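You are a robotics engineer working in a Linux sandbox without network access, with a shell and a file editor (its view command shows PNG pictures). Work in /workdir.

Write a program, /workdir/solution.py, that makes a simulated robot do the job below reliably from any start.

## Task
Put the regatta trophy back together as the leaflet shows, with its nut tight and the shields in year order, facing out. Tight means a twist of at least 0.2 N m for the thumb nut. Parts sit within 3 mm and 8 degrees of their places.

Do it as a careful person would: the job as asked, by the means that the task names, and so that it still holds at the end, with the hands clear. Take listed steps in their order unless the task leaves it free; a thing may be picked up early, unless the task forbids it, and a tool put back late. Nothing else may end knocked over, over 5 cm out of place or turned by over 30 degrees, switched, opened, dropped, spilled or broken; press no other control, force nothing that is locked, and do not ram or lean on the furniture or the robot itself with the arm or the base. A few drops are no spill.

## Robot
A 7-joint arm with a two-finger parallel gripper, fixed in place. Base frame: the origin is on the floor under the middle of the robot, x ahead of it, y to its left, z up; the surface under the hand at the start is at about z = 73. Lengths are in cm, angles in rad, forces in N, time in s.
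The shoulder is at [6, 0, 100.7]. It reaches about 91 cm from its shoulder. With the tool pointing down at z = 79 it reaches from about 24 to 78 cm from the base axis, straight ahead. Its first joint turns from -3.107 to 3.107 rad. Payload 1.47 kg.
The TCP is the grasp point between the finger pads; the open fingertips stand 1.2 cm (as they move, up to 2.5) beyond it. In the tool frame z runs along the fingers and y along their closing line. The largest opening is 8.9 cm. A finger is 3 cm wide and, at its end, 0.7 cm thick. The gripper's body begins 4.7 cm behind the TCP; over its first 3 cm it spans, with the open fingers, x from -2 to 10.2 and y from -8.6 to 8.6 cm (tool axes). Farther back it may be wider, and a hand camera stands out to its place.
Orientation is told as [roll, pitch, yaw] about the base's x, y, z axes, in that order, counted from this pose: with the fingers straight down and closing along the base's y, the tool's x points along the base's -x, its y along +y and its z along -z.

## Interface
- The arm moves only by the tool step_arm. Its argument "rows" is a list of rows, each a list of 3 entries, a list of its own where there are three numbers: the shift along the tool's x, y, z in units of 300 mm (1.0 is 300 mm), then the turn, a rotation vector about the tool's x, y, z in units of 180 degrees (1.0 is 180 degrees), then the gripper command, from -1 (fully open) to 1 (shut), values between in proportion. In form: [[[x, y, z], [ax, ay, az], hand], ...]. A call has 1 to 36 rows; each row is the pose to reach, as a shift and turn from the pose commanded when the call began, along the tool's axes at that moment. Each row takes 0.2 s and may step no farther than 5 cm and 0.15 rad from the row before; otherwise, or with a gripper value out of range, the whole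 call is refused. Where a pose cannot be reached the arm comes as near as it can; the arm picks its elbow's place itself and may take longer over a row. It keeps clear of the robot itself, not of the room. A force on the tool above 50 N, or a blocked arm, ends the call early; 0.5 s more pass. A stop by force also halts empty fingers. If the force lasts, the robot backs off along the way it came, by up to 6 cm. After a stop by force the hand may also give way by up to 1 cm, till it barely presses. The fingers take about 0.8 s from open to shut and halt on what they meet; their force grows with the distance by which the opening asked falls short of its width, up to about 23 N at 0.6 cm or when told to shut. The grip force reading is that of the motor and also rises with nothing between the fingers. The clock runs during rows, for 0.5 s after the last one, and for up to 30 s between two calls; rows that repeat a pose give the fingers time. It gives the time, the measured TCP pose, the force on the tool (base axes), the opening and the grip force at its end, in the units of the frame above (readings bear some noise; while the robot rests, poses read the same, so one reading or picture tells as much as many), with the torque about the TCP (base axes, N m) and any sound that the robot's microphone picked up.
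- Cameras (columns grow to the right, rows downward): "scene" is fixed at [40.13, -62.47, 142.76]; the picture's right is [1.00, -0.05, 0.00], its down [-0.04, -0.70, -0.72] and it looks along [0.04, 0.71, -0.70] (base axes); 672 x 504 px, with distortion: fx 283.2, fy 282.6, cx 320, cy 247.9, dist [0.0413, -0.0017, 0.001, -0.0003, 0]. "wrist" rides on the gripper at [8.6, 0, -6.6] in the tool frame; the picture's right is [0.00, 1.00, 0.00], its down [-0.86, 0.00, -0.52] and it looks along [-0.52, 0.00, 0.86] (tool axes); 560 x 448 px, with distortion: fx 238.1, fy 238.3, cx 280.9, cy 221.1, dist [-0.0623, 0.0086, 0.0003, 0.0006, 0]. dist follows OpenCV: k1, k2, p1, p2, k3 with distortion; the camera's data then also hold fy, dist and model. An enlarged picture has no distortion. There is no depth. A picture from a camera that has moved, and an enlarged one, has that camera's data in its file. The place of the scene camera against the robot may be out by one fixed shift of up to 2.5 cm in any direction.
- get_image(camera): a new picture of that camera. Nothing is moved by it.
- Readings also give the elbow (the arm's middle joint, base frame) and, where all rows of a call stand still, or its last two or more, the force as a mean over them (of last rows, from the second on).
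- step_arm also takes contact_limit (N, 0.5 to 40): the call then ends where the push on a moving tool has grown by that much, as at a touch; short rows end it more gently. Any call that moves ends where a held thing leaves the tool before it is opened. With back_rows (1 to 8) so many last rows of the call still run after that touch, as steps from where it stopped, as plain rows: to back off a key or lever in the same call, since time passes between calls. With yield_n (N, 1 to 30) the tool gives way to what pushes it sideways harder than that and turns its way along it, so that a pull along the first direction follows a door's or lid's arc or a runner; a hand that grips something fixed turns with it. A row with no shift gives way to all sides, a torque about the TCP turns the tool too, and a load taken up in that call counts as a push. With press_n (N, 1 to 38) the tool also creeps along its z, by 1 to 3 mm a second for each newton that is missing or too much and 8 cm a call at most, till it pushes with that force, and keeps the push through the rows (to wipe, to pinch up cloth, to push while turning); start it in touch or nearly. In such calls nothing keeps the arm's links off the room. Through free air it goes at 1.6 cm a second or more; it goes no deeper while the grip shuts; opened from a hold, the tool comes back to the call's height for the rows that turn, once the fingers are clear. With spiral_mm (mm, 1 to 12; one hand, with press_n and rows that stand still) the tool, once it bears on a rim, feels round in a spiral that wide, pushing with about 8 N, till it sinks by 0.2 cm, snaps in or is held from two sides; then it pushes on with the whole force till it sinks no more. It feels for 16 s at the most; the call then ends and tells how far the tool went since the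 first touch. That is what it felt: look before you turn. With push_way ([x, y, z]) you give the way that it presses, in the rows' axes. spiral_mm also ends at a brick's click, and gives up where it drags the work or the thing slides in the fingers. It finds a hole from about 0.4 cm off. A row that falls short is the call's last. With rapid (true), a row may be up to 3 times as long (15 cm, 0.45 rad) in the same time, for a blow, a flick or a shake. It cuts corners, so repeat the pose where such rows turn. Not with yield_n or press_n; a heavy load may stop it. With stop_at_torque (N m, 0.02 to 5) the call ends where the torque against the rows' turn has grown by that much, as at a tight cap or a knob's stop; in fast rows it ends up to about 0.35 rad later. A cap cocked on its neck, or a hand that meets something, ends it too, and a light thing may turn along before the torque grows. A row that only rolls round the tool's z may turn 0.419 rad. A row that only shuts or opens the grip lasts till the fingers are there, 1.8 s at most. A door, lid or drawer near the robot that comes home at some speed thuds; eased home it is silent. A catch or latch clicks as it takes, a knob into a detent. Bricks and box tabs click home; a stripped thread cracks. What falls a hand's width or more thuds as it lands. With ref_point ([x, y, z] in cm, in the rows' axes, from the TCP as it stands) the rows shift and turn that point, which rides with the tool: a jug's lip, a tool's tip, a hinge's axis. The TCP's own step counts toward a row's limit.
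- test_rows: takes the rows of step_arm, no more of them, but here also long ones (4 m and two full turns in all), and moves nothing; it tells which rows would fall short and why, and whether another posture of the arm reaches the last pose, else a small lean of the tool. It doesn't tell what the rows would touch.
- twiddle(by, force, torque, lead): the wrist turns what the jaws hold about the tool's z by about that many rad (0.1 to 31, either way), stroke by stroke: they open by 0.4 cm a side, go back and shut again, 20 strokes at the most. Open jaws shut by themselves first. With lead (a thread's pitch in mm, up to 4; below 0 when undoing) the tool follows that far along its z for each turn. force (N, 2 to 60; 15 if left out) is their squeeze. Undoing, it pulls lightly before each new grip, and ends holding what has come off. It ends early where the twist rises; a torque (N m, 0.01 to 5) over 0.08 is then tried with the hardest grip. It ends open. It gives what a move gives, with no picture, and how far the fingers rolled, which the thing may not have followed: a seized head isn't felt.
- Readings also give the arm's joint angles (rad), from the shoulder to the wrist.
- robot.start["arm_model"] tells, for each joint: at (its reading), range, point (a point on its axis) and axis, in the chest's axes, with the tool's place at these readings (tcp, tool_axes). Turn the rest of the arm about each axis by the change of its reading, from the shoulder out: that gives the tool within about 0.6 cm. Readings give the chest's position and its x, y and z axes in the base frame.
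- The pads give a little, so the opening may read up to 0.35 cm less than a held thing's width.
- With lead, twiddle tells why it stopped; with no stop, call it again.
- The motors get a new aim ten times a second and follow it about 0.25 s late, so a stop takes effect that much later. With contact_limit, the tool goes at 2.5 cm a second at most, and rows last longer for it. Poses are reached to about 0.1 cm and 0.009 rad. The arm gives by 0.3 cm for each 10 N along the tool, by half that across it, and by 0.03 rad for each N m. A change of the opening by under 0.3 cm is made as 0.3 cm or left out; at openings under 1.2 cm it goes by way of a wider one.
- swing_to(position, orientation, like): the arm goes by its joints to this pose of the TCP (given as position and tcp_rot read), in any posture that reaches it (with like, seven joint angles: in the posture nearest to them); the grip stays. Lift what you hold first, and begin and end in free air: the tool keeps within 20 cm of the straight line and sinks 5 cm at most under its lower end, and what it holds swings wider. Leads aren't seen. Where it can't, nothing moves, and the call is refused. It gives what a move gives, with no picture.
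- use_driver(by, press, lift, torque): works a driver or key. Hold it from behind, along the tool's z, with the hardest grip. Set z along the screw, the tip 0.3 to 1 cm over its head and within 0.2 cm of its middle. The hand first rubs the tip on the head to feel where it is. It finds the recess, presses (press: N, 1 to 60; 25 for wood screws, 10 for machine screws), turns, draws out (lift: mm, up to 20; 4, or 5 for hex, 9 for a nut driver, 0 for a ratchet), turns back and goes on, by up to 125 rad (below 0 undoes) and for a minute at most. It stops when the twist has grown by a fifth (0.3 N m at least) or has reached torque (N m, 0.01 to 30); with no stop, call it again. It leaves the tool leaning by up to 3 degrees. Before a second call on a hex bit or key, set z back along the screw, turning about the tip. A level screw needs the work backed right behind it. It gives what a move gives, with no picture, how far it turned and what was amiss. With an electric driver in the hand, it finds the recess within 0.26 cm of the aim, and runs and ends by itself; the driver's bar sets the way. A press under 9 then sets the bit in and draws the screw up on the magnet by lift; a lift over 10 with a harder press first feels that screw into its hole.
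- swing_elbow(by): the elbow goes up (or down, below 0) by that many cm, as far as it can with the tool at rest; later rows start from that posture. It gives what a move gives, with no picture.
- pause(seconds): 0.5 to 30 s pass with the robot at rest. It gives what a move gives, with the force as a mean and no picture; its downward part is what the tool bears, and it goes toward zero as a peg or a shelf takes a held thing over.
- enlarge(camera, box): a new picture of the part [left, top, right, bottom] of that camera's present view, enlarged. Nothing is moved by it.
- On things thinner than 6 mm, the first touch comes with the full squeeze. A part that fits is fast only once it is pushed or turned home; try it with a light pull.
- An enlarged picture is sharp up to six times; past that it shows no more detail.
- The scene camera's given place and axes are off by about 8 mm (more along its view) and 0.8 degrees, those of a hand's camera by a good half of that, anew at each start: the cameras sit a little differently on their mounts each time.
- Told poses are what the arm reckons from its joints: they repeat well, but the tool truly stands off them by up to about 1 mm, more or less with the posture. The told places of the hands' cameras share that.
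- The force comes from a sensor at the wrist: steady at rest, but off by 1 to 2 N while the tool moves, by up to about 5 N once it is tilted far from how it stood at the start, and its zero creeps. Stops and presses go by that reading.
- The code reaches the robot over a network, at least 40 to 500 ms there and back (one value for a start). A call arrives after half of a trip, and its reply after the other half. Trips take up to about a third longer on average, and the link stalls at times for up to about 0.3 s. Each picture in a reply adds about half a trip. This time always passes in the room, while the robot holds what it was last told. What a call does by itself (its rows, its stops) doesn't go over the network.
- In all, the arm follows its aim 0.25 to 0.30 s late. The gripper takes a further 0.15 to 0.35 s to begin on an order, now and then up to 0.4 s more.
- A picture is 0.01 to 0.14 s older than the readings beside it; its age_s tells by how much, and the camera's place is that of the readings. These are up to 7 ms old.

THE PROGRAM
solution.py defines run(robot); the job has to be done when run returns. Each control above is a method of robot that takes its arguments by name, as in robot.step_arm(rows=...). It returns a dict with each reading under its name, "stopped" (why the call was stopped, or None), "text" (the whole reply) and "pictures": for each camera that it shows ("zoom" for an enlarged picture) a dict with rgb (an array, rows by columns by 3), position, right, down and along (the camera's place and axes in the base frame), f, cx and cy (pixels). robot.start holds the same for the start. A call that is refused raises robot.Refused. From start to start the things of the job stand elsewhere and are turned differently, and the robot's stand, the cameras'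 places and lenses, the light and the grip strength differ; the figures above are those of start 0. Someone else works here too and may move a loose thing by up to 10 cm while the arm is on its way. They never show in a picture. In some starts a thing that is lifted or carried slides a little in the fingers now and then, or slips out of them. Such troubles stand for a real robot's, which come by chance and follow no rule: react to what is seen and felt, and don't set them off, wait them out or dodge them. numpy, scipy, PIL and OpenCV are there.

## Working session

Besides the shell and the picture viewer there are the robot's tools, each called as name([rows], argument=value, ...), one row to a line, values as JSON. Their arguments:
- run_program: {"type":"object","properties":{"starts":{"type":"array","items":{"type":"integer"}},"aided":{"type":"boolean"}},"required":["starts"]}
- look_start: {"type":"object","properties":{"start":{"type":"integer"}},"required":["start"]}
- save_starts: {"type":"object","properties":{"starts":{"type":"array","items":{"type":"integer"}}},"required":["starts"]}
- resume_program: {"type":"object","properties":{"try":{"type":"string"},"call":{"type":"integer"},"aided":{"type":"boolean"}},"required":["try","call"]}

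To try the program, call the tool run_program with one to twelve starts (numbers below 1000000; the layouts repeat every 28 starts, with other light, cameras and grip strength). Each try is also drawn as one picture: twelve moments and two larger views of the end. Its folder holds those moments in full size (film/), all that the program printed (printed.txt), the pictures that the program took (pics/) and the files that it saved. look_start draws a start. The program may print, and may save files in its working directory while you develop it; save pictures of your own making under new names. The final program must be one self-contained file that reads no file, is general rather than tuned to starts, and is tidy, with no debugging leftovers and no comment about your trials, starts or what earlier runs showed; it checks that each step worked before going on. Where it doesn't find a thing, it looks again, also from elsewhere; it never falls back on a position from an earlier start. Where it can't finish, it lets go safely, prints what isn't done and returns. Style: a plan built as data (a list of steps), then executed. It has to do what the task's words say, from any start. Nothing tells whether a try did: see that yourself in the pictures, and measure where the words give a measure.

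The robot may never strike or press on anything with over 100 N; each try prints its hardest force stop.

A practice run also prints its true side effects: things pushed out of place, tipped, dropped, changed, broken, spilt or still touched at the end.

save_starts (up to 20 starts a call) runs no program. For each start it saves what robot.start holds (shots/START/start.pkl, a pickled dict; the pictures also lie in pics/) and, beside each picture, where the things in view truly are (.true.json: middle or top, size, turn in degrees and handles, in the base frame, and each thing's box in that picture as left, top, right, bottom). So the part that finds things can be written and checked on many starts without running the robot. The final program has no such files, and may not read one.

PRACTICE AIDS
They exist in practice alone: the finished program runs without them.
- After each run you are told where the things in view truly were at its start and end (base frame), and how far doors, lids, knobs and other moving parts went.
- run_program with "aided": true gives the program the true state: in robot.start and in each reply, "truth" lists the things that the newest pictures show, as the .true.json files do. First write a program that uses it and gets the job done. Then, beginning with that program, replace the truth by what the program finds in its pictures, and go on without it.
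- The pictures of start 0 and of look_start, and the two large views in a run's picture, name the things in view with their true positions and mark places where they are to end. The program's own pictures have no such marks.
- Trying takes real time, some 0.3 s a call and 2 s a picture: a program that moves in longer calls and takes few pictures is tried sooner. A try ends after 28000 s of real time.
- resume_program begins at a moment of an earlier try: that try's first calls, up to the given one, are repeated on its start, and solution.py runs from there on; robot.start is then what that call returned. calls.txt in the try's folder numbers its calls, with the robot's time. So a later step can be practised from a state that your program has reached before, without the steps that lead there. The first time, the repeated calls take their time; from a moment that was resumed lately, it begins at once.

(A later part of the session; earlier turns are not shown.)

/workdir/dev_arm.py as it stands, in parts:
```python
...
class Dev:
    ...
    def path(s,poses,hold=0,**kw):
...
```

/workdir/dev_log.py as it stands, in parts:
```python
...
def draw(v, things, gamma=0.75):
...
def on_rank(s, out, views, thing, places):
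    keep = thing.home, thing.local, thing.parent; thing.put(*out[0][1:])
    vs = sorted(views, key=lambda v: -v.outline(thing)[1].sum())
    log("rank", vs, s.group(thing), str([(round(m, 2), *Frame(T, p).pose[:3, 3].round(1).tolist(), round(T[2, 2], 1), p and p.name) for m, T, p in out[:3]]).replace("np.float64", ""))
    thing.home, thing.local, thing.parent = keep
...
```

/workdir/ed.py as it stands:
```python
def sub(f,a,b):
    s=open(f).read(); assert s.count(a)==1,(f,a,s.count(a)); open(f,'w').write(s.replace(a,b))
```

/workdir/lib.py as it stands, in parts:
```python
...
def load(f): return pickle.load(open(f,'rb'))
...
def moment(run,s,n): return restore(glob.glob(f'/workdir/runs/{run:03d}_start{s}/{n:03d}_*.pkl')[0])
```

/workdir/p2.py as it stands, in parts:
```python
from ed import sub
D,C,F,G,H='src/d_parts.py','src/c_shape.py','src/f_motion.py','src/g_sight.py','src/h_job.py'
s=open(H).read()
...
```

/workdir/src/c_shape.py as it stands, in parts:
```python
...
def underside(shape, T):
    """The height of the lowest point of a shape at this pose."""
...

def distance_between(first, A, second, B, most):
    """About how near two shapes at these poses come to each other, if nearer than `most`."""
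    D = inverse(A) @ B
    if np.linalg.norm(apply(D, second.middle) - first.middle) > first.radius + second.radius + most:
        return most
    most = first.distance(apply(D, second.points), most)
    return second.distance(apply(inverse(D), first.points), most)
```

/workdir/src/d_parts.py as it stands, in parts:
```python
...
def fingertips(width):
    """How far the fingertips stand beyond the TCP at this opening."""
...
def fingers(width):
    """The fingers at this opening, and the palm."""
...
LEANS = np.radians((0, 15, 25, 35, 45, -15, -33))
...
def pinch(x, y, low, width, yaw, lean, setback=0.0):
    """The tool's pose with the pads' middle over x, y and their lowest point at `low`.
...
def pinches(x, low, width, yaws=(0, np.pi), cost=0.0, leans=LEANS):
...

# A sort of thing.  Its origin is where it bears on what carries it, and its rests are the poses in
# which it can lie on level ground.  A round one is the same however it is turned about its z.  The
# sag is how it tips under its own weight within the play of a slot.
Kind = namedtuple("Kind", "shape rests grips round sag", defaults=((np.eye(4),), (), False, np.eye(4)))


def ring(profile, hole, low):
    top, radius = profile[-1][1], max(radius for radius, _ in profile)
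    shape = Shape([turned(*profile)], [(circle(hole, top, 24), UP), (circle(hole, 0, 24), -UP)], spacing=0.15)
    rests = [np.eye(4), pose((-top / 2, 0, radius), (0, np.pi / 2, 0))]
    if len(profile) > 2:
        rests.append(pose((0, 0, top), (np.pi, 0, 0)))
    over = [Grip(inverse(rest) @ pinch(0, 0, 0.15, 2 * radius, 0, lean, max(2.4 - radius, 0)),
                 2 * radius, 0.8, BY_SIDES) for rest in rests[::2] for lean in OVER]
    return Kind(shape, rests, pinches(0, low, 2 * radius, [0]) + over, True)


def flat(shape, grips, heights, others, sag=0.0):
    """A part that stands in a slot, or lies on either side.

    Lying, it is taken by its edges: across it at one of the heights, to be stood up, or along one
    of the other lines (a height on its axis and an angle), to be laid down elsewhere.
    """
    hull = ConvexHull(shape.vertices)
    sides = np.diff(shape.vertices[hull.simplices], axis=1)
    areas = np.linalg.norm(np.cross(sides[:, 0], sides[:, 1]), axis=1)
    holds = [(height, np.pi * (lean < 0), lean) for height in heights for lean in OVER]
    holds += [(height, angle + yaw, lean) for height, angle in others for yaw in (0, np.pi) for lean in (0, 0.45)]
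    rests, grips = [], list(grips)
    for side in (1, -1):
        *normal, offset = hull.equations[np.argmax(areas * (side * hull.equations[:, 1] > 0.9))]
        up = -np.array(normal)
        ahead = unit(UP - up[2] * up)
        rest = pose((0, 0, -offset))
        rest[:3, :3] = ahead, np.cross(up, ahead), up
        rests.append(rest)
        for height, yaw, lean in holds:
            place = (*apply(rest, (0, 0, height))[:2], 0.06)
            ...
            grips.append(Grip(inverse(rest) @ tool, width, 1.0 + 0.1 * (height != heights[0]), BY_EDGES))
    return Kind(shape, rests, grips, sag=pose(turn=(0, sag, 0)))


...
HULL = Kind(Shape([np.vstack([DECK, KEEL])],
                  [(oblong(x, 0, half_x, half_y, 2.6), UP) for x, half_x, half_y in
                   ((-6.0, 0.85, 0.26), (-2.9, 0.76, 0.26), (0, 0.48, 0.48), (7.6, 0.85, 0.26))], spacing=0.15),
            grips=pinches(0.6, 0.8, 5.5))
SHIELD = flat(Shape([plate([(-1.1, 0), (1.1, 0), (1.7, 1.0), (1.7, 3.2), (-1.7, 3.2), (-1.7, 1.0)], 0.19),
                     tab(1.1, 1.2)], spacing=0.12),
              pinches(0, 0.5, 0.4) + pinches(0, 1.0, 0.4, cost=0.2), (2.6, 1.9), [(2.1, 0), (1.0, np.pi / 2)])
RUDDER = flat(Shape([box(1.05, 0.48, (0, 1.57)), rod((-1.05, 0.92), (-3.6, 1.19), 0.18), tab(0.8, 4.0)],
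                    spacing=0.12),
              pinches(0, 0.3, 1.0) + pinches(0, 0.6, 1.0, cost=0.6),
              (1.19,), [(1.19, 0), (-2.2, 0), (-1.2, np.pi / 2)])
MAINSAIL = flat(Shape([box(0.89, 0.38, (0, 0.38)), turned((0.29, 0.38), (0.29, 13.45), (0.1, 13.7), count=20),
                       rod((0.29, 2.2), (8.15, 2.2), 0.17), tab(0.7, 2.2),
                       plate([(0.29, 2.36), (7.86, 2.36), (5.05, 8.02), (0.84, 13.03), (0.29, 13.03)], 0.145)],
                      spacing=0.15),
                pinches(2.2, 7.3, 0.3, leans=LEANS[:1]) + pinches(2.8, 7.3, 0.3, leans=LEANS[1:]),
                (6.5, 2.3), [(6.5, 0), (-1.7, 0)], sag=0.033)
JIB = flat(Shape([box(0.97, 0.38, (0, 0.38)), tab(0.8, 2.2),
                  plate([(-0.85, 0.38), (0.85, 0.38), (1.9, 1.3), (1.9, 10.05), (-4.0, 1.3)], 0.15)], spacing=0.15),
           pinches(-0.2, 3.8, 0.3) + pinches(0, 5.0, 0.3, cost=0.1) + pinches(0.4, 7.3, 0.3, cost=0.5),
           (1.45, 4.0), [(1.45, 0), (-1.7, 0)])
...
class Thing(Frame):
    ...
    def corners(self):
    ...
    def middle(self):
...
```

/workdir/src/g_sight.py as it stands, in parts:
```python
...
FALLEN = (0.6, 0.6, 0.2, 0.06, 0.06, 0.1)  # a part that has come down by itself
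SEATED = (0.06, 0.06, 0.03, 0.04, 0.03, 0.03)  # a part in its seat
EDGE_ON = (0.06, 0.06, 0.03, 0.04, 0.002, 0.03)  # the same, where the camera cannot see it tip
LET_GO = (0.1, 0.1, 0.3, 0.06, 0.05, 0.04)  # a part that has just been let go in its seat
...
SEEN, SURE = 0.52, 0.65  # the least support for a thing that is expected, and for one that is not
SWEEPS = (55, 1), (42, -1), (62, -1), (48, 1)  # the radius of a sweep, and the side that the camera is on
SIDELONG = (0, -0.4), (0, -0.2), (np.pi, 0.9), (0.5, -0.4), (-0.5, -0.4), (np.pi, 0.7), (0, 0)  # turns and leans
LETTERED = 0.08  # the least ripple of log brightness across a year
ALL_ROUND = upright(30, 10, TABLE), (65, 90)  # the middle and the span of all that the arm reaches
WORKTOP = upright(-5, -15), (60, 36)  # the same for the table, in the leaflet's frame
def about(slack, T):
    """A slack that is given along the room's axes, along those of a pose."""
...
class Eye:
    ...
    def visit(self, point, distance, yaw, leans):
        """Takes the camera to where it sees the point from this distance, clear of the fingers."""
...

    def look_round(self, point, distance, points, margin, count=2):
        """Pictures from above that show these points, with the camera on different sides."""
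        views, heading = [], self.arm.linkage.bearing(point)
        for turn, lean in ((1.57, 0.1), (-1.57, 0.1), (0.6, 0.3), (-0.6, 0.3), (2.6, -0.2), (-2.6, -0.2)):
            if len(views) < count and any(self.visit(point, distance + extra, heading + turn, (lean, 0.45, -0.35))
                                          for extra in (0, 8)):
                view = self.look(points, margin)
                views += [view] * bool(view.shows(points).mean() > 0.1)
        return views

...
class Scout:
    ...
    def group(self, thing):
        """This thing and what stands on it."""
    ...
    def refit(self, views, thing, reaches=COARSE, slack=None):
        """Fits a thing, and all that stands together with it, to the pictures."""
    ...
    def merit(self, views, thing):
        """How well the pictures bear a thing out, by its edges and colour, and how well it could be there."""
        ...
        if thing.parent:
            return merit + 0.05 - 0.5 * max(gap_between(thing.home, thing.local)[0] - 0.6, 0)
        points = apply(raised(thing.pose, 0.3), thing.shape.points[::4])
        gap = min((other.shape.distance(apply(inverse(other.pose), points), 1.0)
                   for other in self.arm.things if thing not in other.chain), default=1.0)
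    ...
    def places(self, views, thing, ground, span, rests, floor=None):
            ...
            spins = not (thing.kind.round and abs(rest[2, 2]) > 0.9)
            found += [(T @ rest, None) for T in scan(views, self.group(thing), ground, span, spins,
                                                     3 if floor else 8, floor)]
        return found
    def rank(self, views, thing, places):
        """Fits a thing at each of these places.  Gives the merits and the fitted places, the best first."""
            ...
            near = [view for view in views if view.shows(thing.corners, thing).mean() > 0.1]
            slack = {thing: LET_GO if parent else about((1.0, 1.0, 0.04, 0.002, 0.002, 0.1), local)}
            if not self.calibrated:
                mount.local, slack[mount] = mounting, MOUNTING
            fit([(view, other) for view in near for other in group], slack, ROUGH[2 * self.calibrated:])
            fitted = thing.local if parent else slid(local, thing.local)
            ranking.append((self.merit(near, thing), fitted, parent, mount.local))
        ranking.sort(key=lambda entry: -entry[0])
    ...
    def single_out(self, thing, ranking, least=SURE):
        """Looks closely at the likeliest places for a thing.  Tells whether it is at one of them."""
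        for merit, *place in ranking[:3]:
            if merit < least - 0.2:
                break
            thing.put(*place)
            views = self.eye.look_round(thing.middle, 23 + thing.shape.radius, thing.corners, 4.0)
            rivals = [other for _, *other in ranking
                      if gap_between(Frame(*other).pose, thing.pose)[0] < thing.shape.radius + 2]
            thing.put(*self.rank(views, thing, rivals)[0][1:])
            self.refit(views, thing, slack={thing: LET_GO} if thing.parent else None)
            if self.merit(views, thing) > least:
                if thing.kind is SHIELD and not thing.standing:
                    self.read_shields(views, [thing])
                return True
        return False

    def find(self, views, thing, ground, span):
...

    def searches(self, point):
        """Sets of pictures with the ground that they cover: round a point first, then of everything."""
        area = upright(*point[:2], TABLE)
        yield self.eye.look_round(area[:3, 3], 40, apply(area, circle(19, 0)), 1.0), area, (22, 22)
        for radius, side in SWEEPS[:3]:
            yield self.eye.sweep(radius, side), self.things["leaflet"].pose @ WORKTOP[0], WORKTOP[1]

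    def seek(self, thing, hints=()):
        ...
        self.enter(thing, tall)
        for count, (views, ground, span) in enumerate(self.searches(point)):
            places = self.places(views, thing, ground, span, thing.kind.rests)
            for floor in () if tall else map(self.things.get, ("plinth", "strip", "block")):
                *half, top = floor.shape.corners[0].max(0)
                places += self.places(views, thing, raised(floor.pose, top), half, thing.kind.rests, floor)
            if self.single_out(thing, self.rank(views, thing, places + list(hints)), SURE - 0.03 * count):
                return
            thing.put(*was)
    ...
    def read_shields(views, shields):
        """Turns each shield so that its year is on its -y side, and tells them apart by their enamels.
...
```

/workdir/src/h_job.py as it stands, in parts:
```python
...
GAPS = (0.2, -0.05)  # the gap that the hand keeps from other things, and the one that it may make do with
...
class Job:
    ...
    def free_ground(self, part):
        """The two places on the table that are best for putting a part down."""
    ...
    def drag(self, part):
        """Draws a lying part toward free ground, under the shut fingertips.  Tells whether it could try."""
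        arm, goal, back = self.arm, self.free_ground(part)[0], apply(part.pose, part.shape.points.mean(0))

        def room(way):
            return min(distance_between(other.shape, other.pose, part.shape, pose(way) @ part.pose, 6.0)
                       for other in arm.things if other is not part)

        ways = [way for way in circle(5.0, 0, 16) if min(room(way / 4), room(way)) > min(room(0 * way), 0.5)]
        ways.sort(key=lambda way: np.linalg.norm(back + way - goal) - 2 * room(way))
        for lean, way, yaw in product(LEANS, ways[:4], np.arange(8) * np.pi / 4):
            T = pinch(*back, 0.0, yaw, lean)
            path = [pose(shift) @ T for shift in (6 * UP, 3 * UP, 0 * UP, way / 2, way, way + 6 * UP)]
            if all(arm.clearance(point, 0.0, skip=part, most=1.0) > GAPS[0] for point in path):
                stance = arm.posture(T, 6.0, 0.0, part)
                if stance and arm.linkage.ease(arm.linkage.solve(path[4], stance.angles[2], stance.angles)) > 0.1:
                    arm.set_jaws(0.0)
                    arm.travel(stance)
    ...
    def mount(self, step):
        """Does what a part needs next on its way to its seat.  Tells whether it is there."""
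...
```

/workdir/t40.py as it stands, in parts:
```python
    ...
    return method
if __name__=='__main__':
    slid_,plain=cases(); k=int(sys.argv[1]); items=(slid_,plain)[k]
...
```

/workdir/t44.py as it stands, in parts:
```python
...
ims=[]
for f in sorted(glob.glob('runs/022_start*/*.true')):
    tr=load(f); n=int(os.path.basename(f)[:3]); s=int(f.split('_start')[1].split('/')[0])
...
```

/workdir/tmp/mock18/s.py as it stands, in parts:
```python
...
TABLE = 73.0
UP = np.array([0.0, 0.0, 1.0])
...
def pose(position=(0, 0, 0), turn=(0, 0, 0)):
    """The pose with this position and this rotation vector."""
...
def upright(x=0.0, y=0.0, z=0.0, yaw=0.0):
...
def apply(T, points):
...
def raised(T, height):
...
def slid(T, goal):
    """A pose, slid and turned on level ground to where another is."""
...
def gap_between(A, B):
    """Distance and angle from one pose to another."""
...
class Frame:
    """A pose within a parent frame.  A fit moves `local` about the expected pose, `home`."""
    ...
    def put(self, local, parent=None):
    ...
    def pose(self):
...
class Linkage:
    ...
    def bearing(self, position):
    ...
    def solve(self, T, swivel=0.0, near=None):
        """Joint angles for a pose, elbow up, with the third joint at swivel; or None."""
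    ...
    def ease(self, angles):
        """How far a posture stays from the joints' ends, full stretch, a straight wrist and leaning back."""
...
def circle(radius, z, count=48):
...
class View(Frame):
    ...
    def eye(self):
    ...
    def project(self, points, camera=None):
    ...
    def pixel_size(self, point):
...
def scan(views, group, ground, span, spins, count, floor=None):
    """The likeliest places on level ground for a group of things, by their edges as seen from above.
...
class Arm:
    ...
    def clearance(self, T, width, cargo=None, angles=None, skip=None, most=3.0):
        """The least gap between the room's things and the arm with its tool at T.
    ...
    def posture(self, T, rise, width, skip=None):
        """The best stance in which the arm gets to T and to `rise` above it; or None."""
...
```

```bash
cd /workdir && cat > /tmp/e.py <<'EOF'
from ed import sub
sub('src/c_shape.py','''def distance_between(first''','''def resting(shape, up):
    """The pose of a shape on level ground with this direction of its own up, and its middle over the origin."""
    T = pose()
    T[:3, :3] = Rotation.align_vectors([UP], [up])[0].as_matrix()
    return pose((*-apply(T, shape.middle)[:2], -underside(shape, T))) @ T


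def distance_between(first''')
EOF
python /tmp/e.py; cat > t46.py <<'EOF'
from lib import *
def edge_ups(shape):
    eq=ConvexHull(shape.vertices[:,::2]).equations; v=shape.vertices[:,::2]; sx=ConvexHull(v).simplices
    L=np.linalg.norm(v[sx[:,0]]-v[sx[:,1]],axis=1)
    return [(-a,0,-b) for (a,b,_),l in zip(eq,L) if l>1.2]
def tilted(kind):
    if kind.round: return [resting(kind.shape,(np.sin(a),0,np.cos(a))) for a in np.radians((20,45,65,115,135,160))]
    return [resting(kind.shape,(np.sin(t)*np.cos(a),s*np.cos(t),np.sin(t)*np.sin(a))) for t,n in ((0.3,6),(0.75,8),(1.2,12)) for a in np.arange(n)*2*np.pi/n for s in (1,-1)]
def samples():
    for f in sorted(glob.glob('runs/022_start*/*.true')):
        tr=load(f); n=int(os.path.basename(f)[:3]); s=int(f.split('_start')[1].split('/')[0]); c=np.array(tr['centre'])
        if c[2]<73 or 'strip' in tr['name']: continue
        job,vs=moment(22,s,n); word=os.path.basename(glob.glob(f[:-5]+'_*.pkl')[0])[:-4].split('_')[2]
        p=[t for t in job.things.values() if t.name.split()[0]==word][0]
        others=[np.array(x['centre']) for v in vs for x in v.truth or [] if x['name']==tr['name'] and np.linalg.norm(x['centre']-c)>1]
        near=moment(22,s,n+1)[1]
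        for v in near: v.things=job.arm.things; v.mount=job.eye.mount
        yield f'{s}:{n}',job,vs,near,p,tr,c,others
if __name__=='__main__':
  for k,(tag,job,vs,near,p,tr,c,others) in enumerate(samples()):
    if k%2!=int(sys.argv[1]): continue
    sc=job.scout; area=upright(*p.middle[:2],TABLE); t0=time.time()
    rests=list(p.kind.rests)+([] if p.kind.round else [resting(p.shape,u) for u in edge_ups(p.shape)])
    out=[]
    for views in (vs[:2],vs):
        places=sc.places(views,p,area,(22,22),rests)
        for fl in map(job.things.get,('plinth','strip','block','hull')):
            *half,top=fl.shape.corners[0].max(0); places+=sc.places(views,p,raised(fl.pose,top),half,rests,fl)
        rk=[(m,apply(T,p.shape.middle)) for m,T,_ in sc.rank(views,p,places)]
        rk=[(m,q) for m,q in rk if all(np.linalg.norm(q-o)>2 for o in others)]
        good=[(i,round(m,2)) for i,(m,q) in enumerate(rk) if np.linalg.norm(q-c)<1.2][:1]; bad=[round(m,2) for m,q in rk if np.linalg.norm(q-c)>2][:3]
        out.append(f'{good} {bad}')
    print(tag,p.name,c[2],tr['tilt'],' | '.join(out).replace('np.float64',''),round(time.time()-t0),'s',flush=True)
EOF
(OMP_NUM_THREADS=1 python t46.py 0 > tmp/a.txt 2>&1 &  OMP_NUM_THREADS=1 python t46.py 1 > tmp/b.txt 2>&1; wait); sort tmp/a.txt tmp/b.txt
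```

```text
0:16 red shield 73.2 90 [(2, 0.79)] [0.8, 0.8, 0.56] | [(0, 0.79)] [0.53, 0.53, 0.53] 20 s
0:26 blue shield 74.6 73 [(0, 0.71)] [0.61, 0.54, 0.54] | [(0, 0.77)] [0.5, 0.5, 0.49] 21 s
0:31 yellow shield 73.2 90 [(0, 0.82)] [0.53, 0.53, 0.53] | [(0, 0.79)] [0.53, 0.53, 0.52] 21 s
0:36 green shield 73.2 90 [(0, 0.72)] [0.6, 0.6, 0.6] | [(0, 0.72)] [0.63, 0.61, 0.61] 24 s
0:41 rudder 75.2 84 [(3, 0.54)] [0.54, 0.54, 0.53] | [(0, 0.57)] [0.52, 0.51, 0.5] 29 s
0:51 column 74.2 90 [(0, (0.68))] [(0.44), (0.43), (0.37)] | [(0, (0.8))] [(0.48), (0.46), (0.46)] 4 s
0:56 bell foot 73.8 180 [(0, (0.88))] [(0.52), (0.47), (0.42)] | [(0, (0.9))] [(0.48), (0.47), (0.45)] 6 s
0:61 sea disc 73.6 0 [(0, (0.87))] [(0.38), (0.38), (0.37)] | [(0, (0.9))] [(0.44), (0.42), (0.41)] 6 s
0:66 round tier 75.7 90 [(0, (0.69))] [(0.38), (0.36), (0.33)] | [(0, (0.7))] [(0.46), (0.45), (0.44)] 7 s
0:71 jib 73.3 91 [(0, 0.88)] [0.52, 0.51, 0.5] | [(0, 0.84)] [0.54, 0.53, 0.51] 30 s
0:76 mainsail 73.3 91 [(0, 0.87)] [0.51, 0.51, 0.51] | [(0, 0.86)] [0.51, 0.51, 0.51] 38 s
11:16 red shield 73.2 90 [(0, 0.86)] [0.77, 0.74, 0.74] | [(0, 0.87)] [0.66, 0.65, 0.64] 23 s
11:21 white shield 73.2 90 [(0, 0.77)] [0.64, 0.64, 0.6] | [(0, 0.76)] [0.55, 0.55, 0.53] 22 s
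11:26 blue shield 73.2 90 [(0, 0.77)] [0.71, 0.66, 0.65] | [(0, 0.78)] [0.62, 0.62, 0.62] 21 s
11:31 yellow shield 77.8 0 [] [0.73, 0.73, 0.7] | [] [0.72, 0.71, 0.69] 21 s
11:36 green shield 73.2 90 [(0, 0.79)] [0.61, 0.61, 0.56] | [(0, 0.78)] [0.6, 0.59, 0.59] 22 s
11:41 rudder 73.8 69 [(34, 0.4)] [0.54, 0.52, 0.52] | [] [0.45, 0.44, 0.44] 25 s
11:46 thumb nut 74.2 90 [(0, (0.78))] [(0.49), (0.41), (0.4)] | [(0, (0.81))] [(0.53), (0.5), (0.5)] 5 s
11:51 column 74.7 63 [(0, (0.6))] [(0.46), (0.35), (0.35)] | [(0, (0.52))] [(0.45), (0.35), (0.35)] 3 s
11:56 bell foot 76.4 0 [(0, (0.82))] [(0.49), (0.48), (0.36)] | [(0, (0.82))] [(0.37), (0.32), (0.32)] 4 s
11:69 jib 74.3 79 [(51, 0.31)] [0.63, 0.56, 0.54] | [(20, 0.36)] [0.58, 0.58, 0.56] 29 s
11:74 mainsail 74.6 102 [(0, 0.71)] [0.56, 0.52, 0.5] | [(0, 0.69)] [0.47, 0.44, 0.43] 41 s
16:17 red shield 77.8 0 [] [0.52, 0.52, 0.51] | [] [0.63, 0.6, 0.55] 22 s
16:22 white shield 74.7 90 [] [0.43, 0.43, 0.42] | [(0, 0.77)] [0.68, 0.67, 0.62] 22 s
16:27 blue shield 73.2 90 [(0, 0.81)] [0.68, 0.66, 0.66] | [(0, 0.81)] [0.74, 0.74, 0.61] 20 s
16:32 yellow shield 75.2 90 [(0, 0.71)] [0.59, 0.57, 0.57] | [(0, 0.71)] [0.6, 0.53, 0.53] 21 s
16:37 green shield 74.7 90 [] [0.55, 0.49, 0.48] | [(0, 0.59)] [0.56, 0.54, 0.54] 23 s
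16:42 rudder 73.4 85 [(0, 0.71)] [0.67, 0.57, 0.53] | [(0, 0.76)] [0.63, 0.47, 0.43] 25 s
16:47 thumb nut 74.2 90 [(8, (0.4))] [(0.52), (0.52), (0.47)] | [(3, (0.45))] [(0.54), (0.53), (0.52)] 5 s
16:52 column 74.2 90 [(0, (0.41))] [(0.34), (0.31), (0.29)] | [(0, (0.79))] [(0.27), (0.23), (0.22)] 3 s
22:17 red shield 73.2 90 [(0, 0.78)] [0.7, 0.63, 0.63] | [(0, 0.82)] [0.54, 0.54, 0.5] 20 s
3:18 red shield 73.2 90 [(0, 0.82)] [0.56, 0.56, 0.55] | [(0, 0.76)] [0.63, 0.52, 0.52] 18 s
3:23 white shield 73.2 90 [(0, 0.78)] [0.62, 0.61, 0.59] | [(0, 0.79)] [0.64, 0.6, 0.58] 21 s
3:28 blue shield 77.8 0 [(0, 0.76)] [0.65, 0.64, 0.63] | [(0, 0.78)] [0.58, 0.58, 0.57] 20 s
3:33 yellow shield 73.2 90 [(0, 0.77)] [0.54, 0.53, 0.52] | [(0, 0.79)] [0.57, 0.57, 0.56] 22 s
3:38 green shield 73.2 90 [(2, 0.83)] [0.86, 0.85, 0.82] | [(0, 0.85)] [0.7, 0.69, 0.69] 21 s
3:43 rudder 75.4 85 [(0, 0.81)] [0.69, 0.53, 0.52] | [(0, 0.85)] [0.74, 0.63, 0.6] 24 s
7:19 red shield 73.2 90 [(0, 0.74)] [0.68, 0.64, 0.6] | [(0, 0.72)] [0.56, 0.56, 0.5] 20 s
7:24 white shield 73.2 90 [(0, 0.63)] [0.53, 0.53, 0.52] | [(0, 0.7)] [0.54, 0.53, 0.51] 24 s
7:34 yellow shield 74.6 73 [] [0.65, 0.63, 0.63] | [] [0.67, 0.66, 0.65] 23 s
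7:39 green shield 73.2 90 [(46, 0.34)] [0.69, 0.66, 0.64] | [(35, 0.37)] [0.65, 0.65, 0.65] 22 s
7:44 rudder 73.4 85 [(0, 0.72)] [0.5, 0.48, 0.48] | [(0, 0.72)] [0.71, 0.54, 0.54] 25 s
7:53 thumb nut 73.7 180 [(0, (0.81))] [(0.41), (0.39), (0.37)] | [(0, (0.84))] [(0.48), (0.44), (0.42)] 5 s
7:58 column 74.3 0 [(0, (0.61))] [(0.27), (0.26), (0.18)] | [(0, (0.67))] [(0.54), (0.51), (0.3)] 3 s
```

```bash
cd /workdir && cat > t47.py <<'EOF'
from t46 import *
want=sys.argv[2:]; ims=[]
def crop(v,p,c,tag,things):
    q=v.project(c[None])[0].astype(int); r=int(p.shape.radius*1.6/v.pixel_size(c))+8
    im=cv2.copyMakeBorder(draw(v,things,2.0),2*r,2*r,2*r,2*r,0)[max(2*q[1],0):2*q[1]+4*r,max(2*q[0],0):2*q[0]+4*r]
    im=cv2.resize(im,(190,190)) if im.size else np.zeros((190,190,3),np.uint8); cv2.putText(im,tag,(3,14),0,0.45,(0,255,255),1); return im
for tag,job,vs,near,p,tr,c,others in samples():
    if tag not in want: continue
    sc=job.scout; area=upright(*p.middle[:2],TABLE); views=vs
    rests=list(p.kind.rests)+([] if p.kind.round else [resting(p.shape,u) for u in edge_ups(p.shape)])
    places=sc.places(views,p,area,(22,22),rests)
    for fl in map(job.things.get,('plinth','strip','block','hull')):
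        *half,top=fl.shape.corners[0].max(0); places+=sc.places(views,p,raised(fl.pose,top),half,rests,fl)
    m,T,_=[e for e in sc.rank(views,p,places) if all(np.linalg.norm(apply(e[1],p.shape.middle)-o)>2 for o in others+[c])][0]; p.put(T)
    vv=(vs*2)[:4]
    ims.append(np.hstack([crop(v,p,c,tag,[]) for v in vv]+[crop(v,p,p.middle,f'false {m:.2f} z{p.middle[2]:.1f}',[p]) for v in vv]))
cv2.imwrite(f'tmp/m{sys.argv[1]}.png',np.vstack(ims))
EOF
(OMP_NUM_THREADS=1 python t47.py 0 3:38 11:31 16:17 7:34 &  OMP_NUM_THREADS=1 python t47.py 1 7:39 16:47 3:43 16:27; wait); python -c "
import cv2,numpy as np; cv2.imwrite('tmp/m.png',np.vstack([cv2.imread(f'tmp/m{i}.png') for i in (0,1)]))"
```

```text
(no output)
```

View /workdir/tmp/m.png

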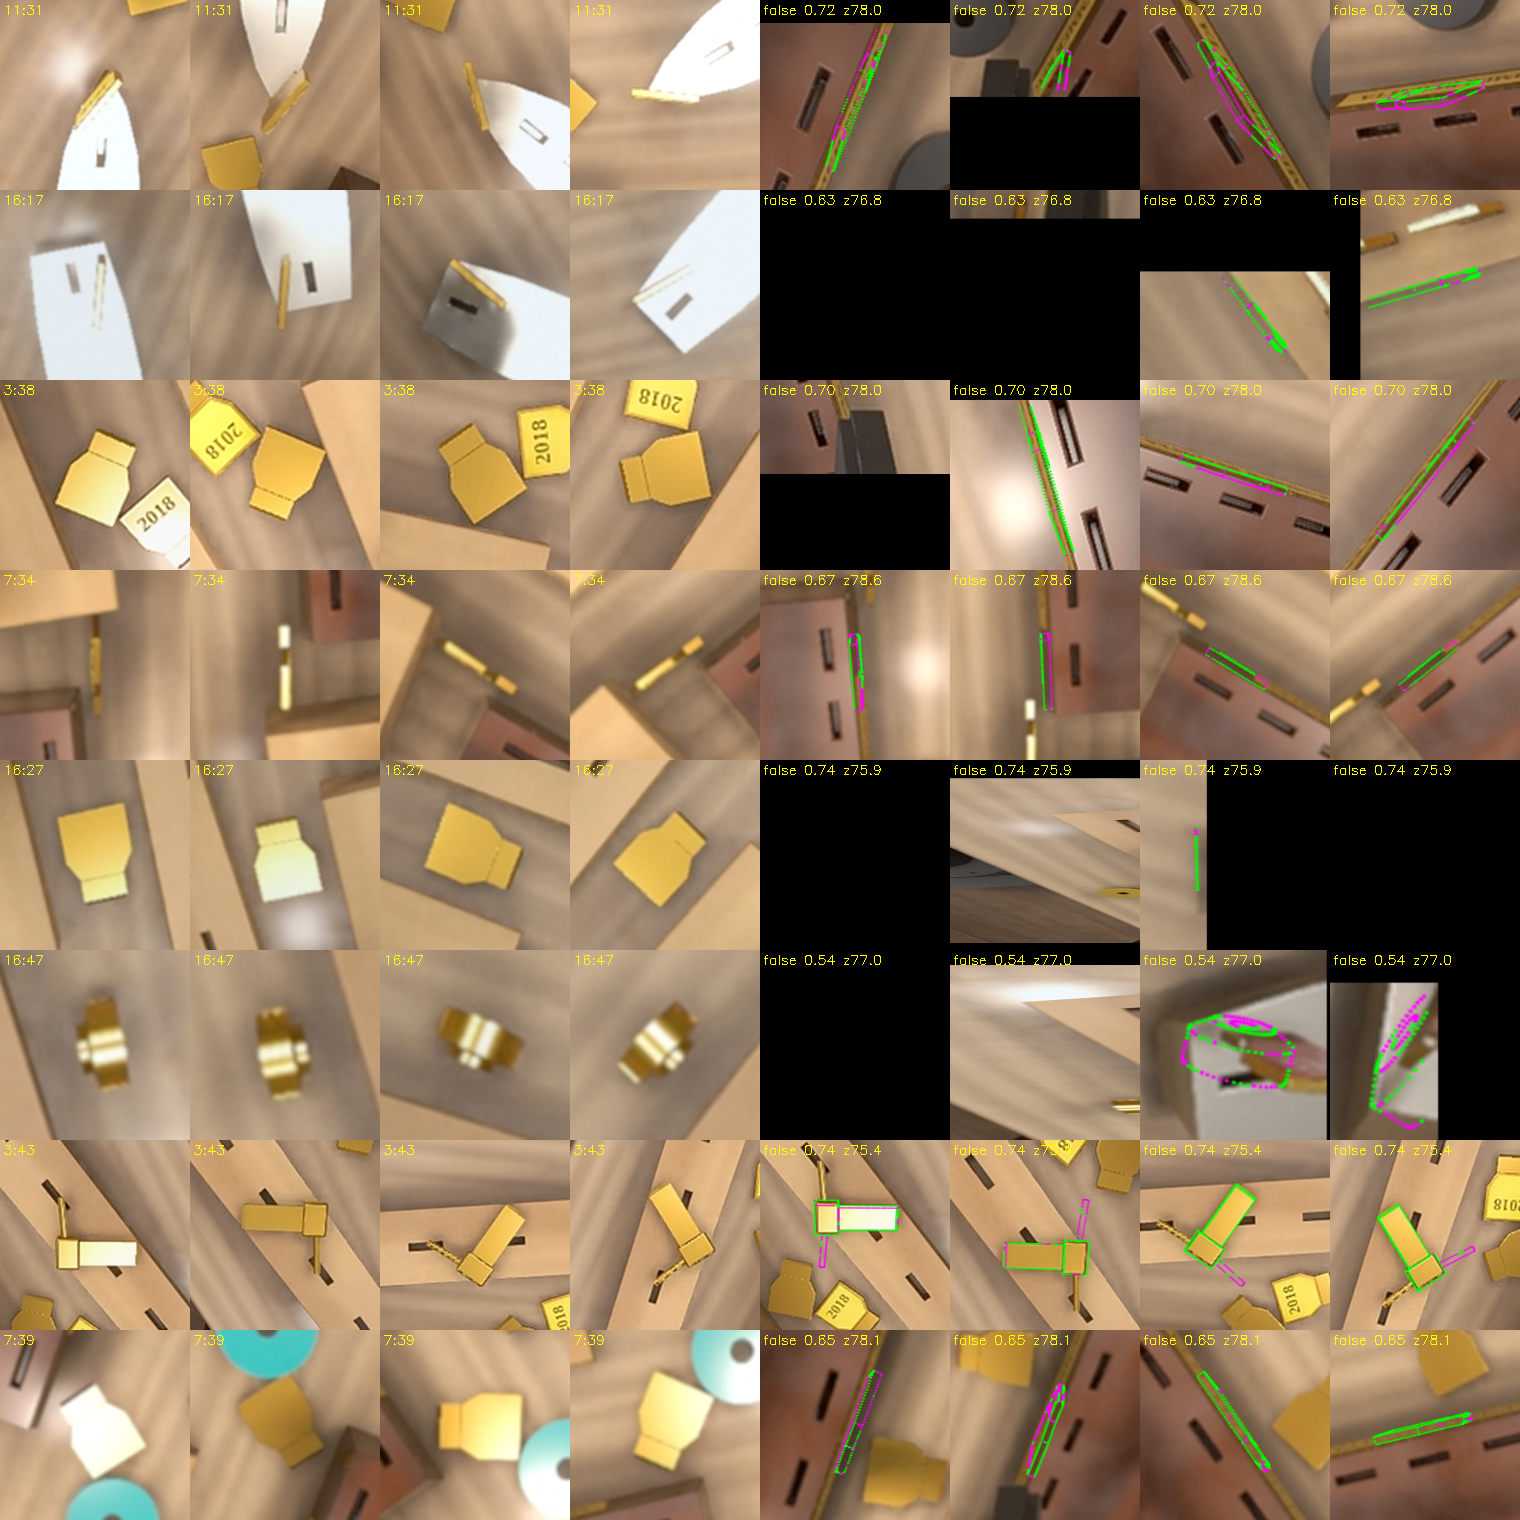

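```bash
cd /workdir && cat > /tmp/e.py <<'EOF'
from ed import sub
sub('src/d_parts.py','''# A sort of thing.  Its origin is where it bears on what carries it, and its rests are the poses in
# which it can lie on level ground.  A round one is the same however it is turned about its z.  The
# sag is how it tips under its own weight within the play of a slot.
Kind = namedtuple("Kind", "shape rests grips round sag", defaults=((np.eye(4),), (), False, np.eye(4)))
''','''# A sort of thing.  Its origin is where it bears on what carries it.  Its rests are the poses in
# which it can lie on level ground, and its perches those in which it can balance there.  A round
# one is the same however it is turned about its z.  The sag is how it tips under its own weight
# within the play of a slot.
Kind = namedtuple("Kind", "shape rests perches grips round sag", defaults=([np.eye(4)], [], [], False, np.eye(4)))


def leanings(kind):
    """Poses, some twenty degrees apart, in which a part may lean on something."""
    if kind.round:
        ups = [(np.sin(tilt), 0, np.cos(tilt)) for tilt in np.radians((20, 45, 65, 115, 135, 160))]
    else:
        ups = [(x, side * y, z) for tilt, count in ((0.3, 6), (0.75, 8), (1.2, 12))
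               for x, z, y in circle(np.sin(tilt), np.cos(tilt), count) for side in (1, -1)]
    return [resting(kind.shape, up) for up in ups]
''')
sub('src/d_parts.py','''    return Kind(shape, rests, pinches(0, low, 2 * radius, [0]) + over, True)''','''    return Kind(shape, rests, [], pinches(0, low, 2 * radius, [0]) + over, True)''')
sub('src/d_parts.py','''    return Kind(shape, rests, grips, sag=pose(turn=(0, sag, 0)))''','''    rim = ConvexHull(shape.vertices[:, ::2])
    perches = [resting(shape, (-x, 0, -z)) for (x, z, _), ends in zip(rim.equations, rim.points[rim.simplices])
               if np.linalg.norm(ends[0] - ends[1]) > 1.2]
    return Kind(shape, rests, perches, grips, sag=pose(turn=(0, sag, 0)))''')
sub('src/g_sight.py','''    def look_round(self, point, distance, points, margin, count=2):
        """Pictures from above that show these points, with the camera on different sides."""
        views, heading = [], self.arm.linkage.bearing(point)
        for turn, lean in ((1.57, 0.1), (-1.57, 0.1), (0.6, 0.3), (-0.6, 0.3), (2.6, -0.2), (-2.6, -0.2)):
            if len(views) < count and any(self.visit(point, distance + extra, heading + turn, (lean, 0.45, -0.35))
                                          for extra in (0, 8)):
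''','''    def look_round(self, point, distance, points, margin, aslant=False):
        """Pictures that show these points, with the camera on different sides: from above, or aslant."""
        views, heading = [], self.arm.linkage.bearing(point)
        for turn, *leans in ASLANT if aslant else FROM_ABOVE:
            if len(views) < 2 + aslant and any(self.visit(point, distance + extra, heading + turn, leans)
                                               for extra in (0, 8)):
''')
sub('src/g_sight.py','''LETTERED = ''','''FROM_ABOVE = [(turn, lean, 0.45, -0.35) for size, lean in ((1.57, 0.1), (0.6, 0.3), (2.6, -0.2)) for turn in (size, -size)]
ASLANT = [(turn, -0.35, -0.15) for turn in (1.9, -1.9, 0.0, 3.14, 1.0, -1.0)]
LETTERED = ''')
sub('src/g_sight.py','''        points = apply(raised(thing.pose, 0.3), thing.shape.points[::4])
''','''        points = apply(raised(thing.pose, 0.3), 0.7 * thing.shape.points[::4] + 0.3 * thing.shape.middle)
''')
sub('src/g_sight.py','''            found += [(T @ rest, None) for T in scan(views, self.group(thing), ground, span, spins,
                                                     3 if floor else 8, floor)]''','''            count = 3 if floor or len(rests) > 12 else 8
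            found += [(T @ rest, None) for T in scan(views, self.group(thing), ground, span, spins, count, floor)]''')
sub('src/g_sight.py','''            slack = {thing: LET_GO if parent else about((1.0, 1.0, 0.04, 0.002, 0.002, 0.1), local)}
''','''            level = not parent and any(rest[2, :3] @ local[2, :3] > 0.9999 for rest in thing.kind.rests)
            slack = {thing: LET_GO if parent else about(SPOTTED if level else LEANING, local)}
''')
sub('src/g_sight.py','''            fitted = thing.local if parent else slid(local, thing.local)
            ranking.append((self.merit(near, thing), fitted, parent, mount.local))''','''            fitted = slid(local, thing.local) if level else thing.local
            ranking.append((self.merit(near, thing) - 0.1 * (len(near) < 2), fitted, parent, mount.local))''')
sub('src/g_sight.py','''SEATED = ''','''SPOTTED = (1.0, 1.0, 0.04, 0.002, 0.002, 0.1)  # a thing on level ground, after a quick look
LEANING = (1.0, 1.0, 0.15, 0.15, 0.15, 0.15)  # a part that is not at rest on it
SEATED = ''')
sub('src/g_sight.py','''        for merit, *place in ranking[:3]:
            if merit < least - 0.2:
                break
            thing.put(*place)
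            views = self.eye.look_round(thing.middle, 23 + thing.shape.radius, thing.corners, 4.0)
            rivals = [other for _, *other in ranking
                      if gap_between(Frame(*other).pose, thing.pose)[0] < thing.shape.radius + 2]
            thing.put(*self.rank(views, thing, rivals)[0][1:])
            self.refit(views, thing, slack={thing: LET_GO} if thing.parent else None)
            if self.merit(views, thing) > least:
                if thing.kind is SHIELD and not thing.standing:
                    self.read_shields(views, [thing])
                return True
        return False
''','''        places, radius = [place for merit, *place in ranking if merit > least - 0.25], thing.shape.radius
        for _ in range(3):
            if not places:
                break
            thing.put(*places[0])
            point, points = thing.middle, thing.corners
            views = self.eye.look_round(point, 23 + radius, points, 4.0)
            if thing.kind.perches or not thing.standing:
                views += self.eye.look_round(point, 23 + radius, points, 4.0, aslant=True)
            gaps = [np.linalg.norm(apply(Frame(*place).pose, thing.shape.middle) - point) for place in places]
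            thing.put(*self.rank(views, thing, [place for place, gap in zip(places, gaps) if gap < radius + 2])[0][1:])
            self.refit(views, thing, slack={thing: LET_GO} if thing.parent else None)
            if self.merit(views, thing) > least:
                if thing.kind is SHIELD and not thing.parent:
                    self.read_shields(views, [thing])
                return True
            places = [place for place, gap in zip(places, gaps) if gap >= radius + 2]
        return False
''')
sub('src/g_sight.py','''    def searches(self, point):
        """Sets of pictures with the ground that they cover: round a point first, then of everything."""
        area = upright(*point[:2], TABLE)
        yield self.eye.look_round(area[:3, 3], 40, apply(area, circle(19, 0)), 1.0), area, (22, 22)
        for radius, side in SWEEPS[:3]:
            yield self.eye.sweep(radius, side), self.things["leaflet"].pose @ WORKTOP[0], WORKTOP[1]
''','''    def searches(self, point, kind):
        """Ever wider searches round a point: the pictures, the ground that they cover, and the poses to look for."""
        area = upright(*point[:2], TABLE)
        views = self.eye.look_round(area[:3, 3], 40, apply(area, circle(19, 0)), 1.0)
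        yield views, area, (22, 22), kind.rests
        if kind.grips:
            views += self.eye.look_round(area[:3, 3], 40, apply(area, circle(14, 0)), 1.0, aslant=True)
            yield views, area, (20, 20), kind.rests + kind.perches
            yield views, area, (16, 16), leanings(kind)
        for sweep in SWEEPS[:3]:
            yield self.eye.sweep(*sweep), self.things["leaflet"].pose @ WORKTOP[0], WORKTOP[1], kind.rests + kind.perches
''')
sub('src/g_sight.py','''        for count, (views, ground, span) in enumerate(self.searches(point)):
            places = self.places(views, thing, ground, span, thing.kind.rests)
            for floor in () if tall else map(self.things.get, ("plinth", "strip", "block")):
                *half, top = floor.shape.corners[0].max(0)
                places += self.places(views, thing, raised(floor.pose, top), half, thing.kind.rests, floor)
            if self.single_out(thing, self.rank(views, thing, places + list(hints)), SURE - 0.03 * count):
''','''        for count, (views, ground, span, rests) in enumerate(self.searches(point, thing.kind)):
            places = self.places(views, thing, ground, span, rests)
            for floor in map(self.things.get, ("plinth", "strip", "block", "hull") * (not tall and len(rests) < 12)):
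                *half, top = np.abs(floor.shape.corners[0]).max(0)
                if floor is not thing and floor.standing:
                    places += self.places(views, thing, raised(floor.pose, top), half, rests, floor)
            if self.single_out(thing, self.rank(views, thing, places + list(hints)), SURE + 0.02 * (1 - count)):
''')
sub('src/h_job.py','''        """Draws a lying part toward free ground, under the shut fingertips.  Tells whether it could try."""
        arm, goal, back = self.arm, self.free_ground(part)[0], apply(part.pose, part.shape.points.mean(0))

        def room(way):
            return min(distance_between(other.shape, other.pose, part.shape, pose(way) @ part.pose, 6.0)
                       for other in arm.things if other is not part)

        ways = [way for way in circle(5.0, 0, 16) if min(room(way / 4), room(way)) > min(room(0 * way), 0.5)]
        ways.sort(key=lambda way: np.linalg.norm(back + way - goal) - 2 * room(way))
        for lean, way, yaw in product(LEANS, ways[:4], np.arange(8) * np.pi / 4):
            T = pinch(*back, 0.0, yaw, lean)
            path = [pose(shift) @ T for shift in (6 * UP, 3 * UP, 0 * UP, way / 2, way, way + 6 * UP)]
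            if all(arm.clearance(point, 0.0, skip=part, most=1.0) > GAPS[0] for point in path):
                stance = arm.posture(T, 6.0, 0.0, part)
                if stance and arm.linkage.ease(arm.linkage.solve(path[4], stance.angles[2], stance.angles)) > 0.1:
''','''        """Draws a part toward free ground under the shut fingertips, which also lays it flat.

        Tells whether it could try.
        """
        arm, goal, back = self.arm, self.free_ground(part)[0], apply(part.pose, part.shape.points.mean(0))

        def room(way):
            return min(distance_between(other.shape, other.pose, part.shape, raised(pose(way), 0.3) @ part.pose, 6.0)
                       for other in arm.things if other is not part)

        ways = [way for way in circle(5.0, 0, 16) if min(room(way / 4), room(way)) >= min(room(0 * way), 0.5) - 0.05]
        ways.sort(key=lambda way: np.linalg.norm(back + way - goal) - 2 * room(way) - 4 * abs(way @ part.pose[:3, 1]))
        for lean, way, ahead, yaw in product(LEANS, ways[:4], (0, 0.1), np.arange(8) * np.pi / 4):
            T = pinch(*back + ahead * way, 0.0, yaw, lean)
            while distance_between(fingers(0.0), T, part.shape, part.pose, 1.0) < 0:
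                T = raised(T, 0.2)
            path = [pose(shift) @ T for shift in (6 * UP, 3 * UP, 0 * UP, way / 2, way, way + 6 * UP)]
            if all(arm.clearance(point, 0.0, skip=part, most=1.0) > GAPS[0] for point in path):
                stance = arm.posture(T, 6.0, 0.0, part)
                if stance and arm.linkage.ease(arm.linkage.solve(path[4], stance.angles[2], stance.angles)) > 0.1:
''')
EOF
python /tmp/e.py; cat > t48.py <<'EOF'
from lib import *
for n,k in dict(shield=SHIELD,rudder=RUDDER,main=MAINSAIL,jib=JIB,hull=HULL).items(): print(n,len(k.perches),[p[2,:3].round(2).tolist() for p in k.perches],len(leanings(k)))
EOF
python t48.py; cat mock.py | head -70
```

```text
shield 6 [[0.0, 0.0, -1.0], [-1.0, 0.0, 0.0], [1.0, 0.0, 0.0], [0.96, 0.0, 0.26], [-0.96, 0.0, 0.26], [0.0, 0.0, 1.0]] 52
rudder 6 [[0.87, 0.0, 0.49], [-1.0, 0.0, 0.0], [-1.0, 0.0, 0.06], [0.0, 0.0, 1.0], [0.0, 0.0, -1.0], [0.08, 0.0, -1.0]] 52
main 6 [[-0.49, 0.0, 0.87], [1.0, 0.0, 0.09], [0.0, 0.0, 1.0], [1.0, 0.0, -0.05], [-0.88, 0.0, -0.48], [-0.77, 0.0, -0.64]] 52
jib 5 [[0.83, 0.0, -0.56], [-1.0, 0.0, 0.0], [0.74, 0.0, 0.67], [-0.95, 0.0, 0.3], [0.0, 0.0, 1.0]] 52
hull 0 [] 52
"""crude stand-in for the robot: python mock.py layout [name:rest ...] (drops in flight), [move:name]"""
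import sys, os
from lib import *
from t7 import setup
COL={'plinth':(70,35,25),'leaflet':(220,215,200),'block':(190,140,80),'strip':(190,140,80),'hull':(225,220,210),'sea disc':(35,110,100),'round tier':(45,40,36),'bell foot':(200,180,155),
 'column':(50,58,105),'thumb nut':(200,143,52),'rudder':(200,143,52),'mainsail':(230,225,210),'jib':(150,30,30),'red shield':(160,47,28),'white shield':(220,183,152),'blue shield':(65,65,105),'yellow shield':(210,142,17),'green shield':(75,103,41)}
FACES={}
def faces(shape):
    if shape not in FACES:
        out=[]
        for pts in shape.corners:
            h=ConvexHull(pts); out.append((pts,h.simplices,h.equations[:,:3]))
        FACES[shape]=out
    return FACES[shape]
MARKS={'plinth':[oblong(4.2*i,-4.5,1.24,0.36,3.4) for i in range(-2,3)],'hull':[oblong(x,0,a,b,2.6) for x,a,b in((-6.0,0.85,0.26),(-2.9,0.76,0.26),(0,0.48,0.48),(7.6,0.85,0.26))],'leaflet':[apply(SHEET,oblong(12.6,4.75,6.5,3.4,0))]}
class Mock(FakeRobot):
    def __init__(s,layout,events=(),seed=0):
        super().__init__(layout); job,_=setup(layout); s.w=job.things; s.L=job.arm.linkage; s.T=job.arm.hand.pose; s.q=job.arm.angles; s.width=8.89; s.held=None; s.t=0
        s.rng=np.random.default_rng(seed); s.on_tool=job.eye.on_tool; s.err=pose((0.3,-0.3,0.5),(0.005,-0.004,0.006)); s.events=list(events); s.hand=Frame(s.T); s.pic0=s.start['pictures']['wrist']
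        for sh,slot in zip(job.scout.shields,s.rng.permutation(5)): sh.put(STRIP_SLOTS[slot]@(HALF_TURN if s.rng.random()<0.5 else np.eye(4)),s.w['strip'])
    def rep(s,stopped=None):
        s.hand.put(s.T); s.t+=1
        return dict(clock=s.t,position=list(s.T[:3,3].round(2)),tcp_rot=list(Rotation.from_matrix((s.T@DOWNWARD)[:3,:3]).as_euler('xyz')),width=s.width,stopped=stopped,text='',ft_force=[0,0,0],**{'joint angles':list(s.q)})
    def go(s,T):
        s.T=T; s.hand.put(T); q=s.L.solve(T,s.q[2],s.q); s.q=s.q if q is None else q
    def swing_to(s,position,orientation,like):
        T=pose(position); T[:3,:3]=Rotation.from_euler('xyz',orientation).as_matrix(); s.q=np.array(like); s.go(T@DOWNWARD)
        for e in s.events[:1]:
            if e[0]=='move' and np.linalg.norm(s.w[e[1]].middle-s.T[:3,3])<e[2]:
                t=s.w[e[1]]; t.put(pose((*e[3],0))@t.pose); s.events.pop(0); print('## moved',e)
            if e[0]=='drop' and s.held and s.held.name==e[1]:
                p=s.held; s.held=None; s.width=0; s.events.pop(0); rest=p.kind.rests[e[2]]
                for _ in range(500):
                    T=upright(*(s.T[:2,3]+s.rng.uniform(-9,9,2)),TABLE,s.rng.uniform(0,6.3))@rest
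                    if all(distance_between(o.shape,o.pose,p.shape,T,2)>0.3 for o in s.w.values() if o is not p) and not any(o.shape.hides(T[None,:3,3],T[:3,3]+50*UP).any() for o in []): break
                p.put(T); print('## dropped',e,T[:3,3]); return s.rep('the held thing left the tool')
        return s.rep()
    def low(s):
        pts=[apply(s.T,fingers(round(s.width,1)).vertices)]+([s.held.corners] if s.held else []); z=np.vstack(pts)[:,2].min()-TABLE
        if s.held and s.held.name=='thumb nut' and np.linalg.norm(s.held.pose[:2,3]-apply(s.w['plinth'].pose,(0,0.7,0))[:2])<1: z=s.held.pose[2,3]-TABLE-13.9
        return z
    def step_arm(s,rows,contact_limit=None,**k):
        assert 1<=len(rows)<=36; T0=s.T; prev=np.zeros(6)
        for sh,tu,g in rows:
            cur=np.r_[np.array(sh)*30,np.array(tu)*np.pi]; assert np.linalg.norm((cur-prev)[:3])<=5 and np.linalg.norm((cur-prev)[3:])<=0.15 and -1<=g<=1; prev=cur
        s.go(T0@pose(cur[:3],cur[3:])); stopped=None
        if s.low()<-0.03 and cur.any(): stopped='force'; s.go(raised(s.T,-s.low()))
        want=0.07+4.44*(1-g)
        if g==1 and not s.held:
            best=None
            for p in s.w.values():
                if not p.kind.grips: continue
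                q=np.vstack([p.shape.points*f+p.shape.corners[-1].mean(0)*(1-f) for f in (1,0.8,0.6,0.4)]); q=apply(inverse(s.T)@p.pose,q); tip=fingertips(max(s.width-1.4,0.3))
                q=q[(abs(q[:,0])<1.6)&(abs(q[:,1])<s.width/2+0.1)&(q[:,2]<tip)&(q[:,2]>tip-3.9)]
                if len(q) and (best is None or len(q)>len(best[1])): best=p,q
            s.width=0
            if best: s.held=best[0]; s.width=round(float(np.ptp(best[1][:,1])),2); s.held.put(pose((0,-(best[1][:,1].max()+best[1][:,1].min())/2,0))@inverse(s.T)@s.held.pose,s.hand)
        elif g<1:
            s.width=min(want,8.89)
            if s.held: s.release()
        return s.rep(stopped)
    def release(s):
        p,s.held=s.held,None; T=p.pose; p.put(T)
        seats=[(s.w[st.base],st.seat) for st in PLAN if st.part==p.name or 'shield' in p.name and 'shield' in (st.part or '')]+[(s.w['strip'],x) for x in STRIP_SLOTS]+[(s.w['block'],x[1]) for x in RIG.values()]
        for b,seat in seats:
            D=inverse(b.pose@seat)@T
            if np.hypot(*D[:2,3])<0.4 and abs(D[2,3])<3 and D[2,2]>0.98:
                print('## seated',p.name,D[:3,3].round(2)); p.put(seat@(HALF_TURN if D[0,0]<0 else np.eye(4)),b); return
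        print('## put down',p.name,T[:3,3].round(1),T[2,:3].round(2),round(p.corners[:,2].min()-TABLE,2))
    def twiddle(s,**k):
```

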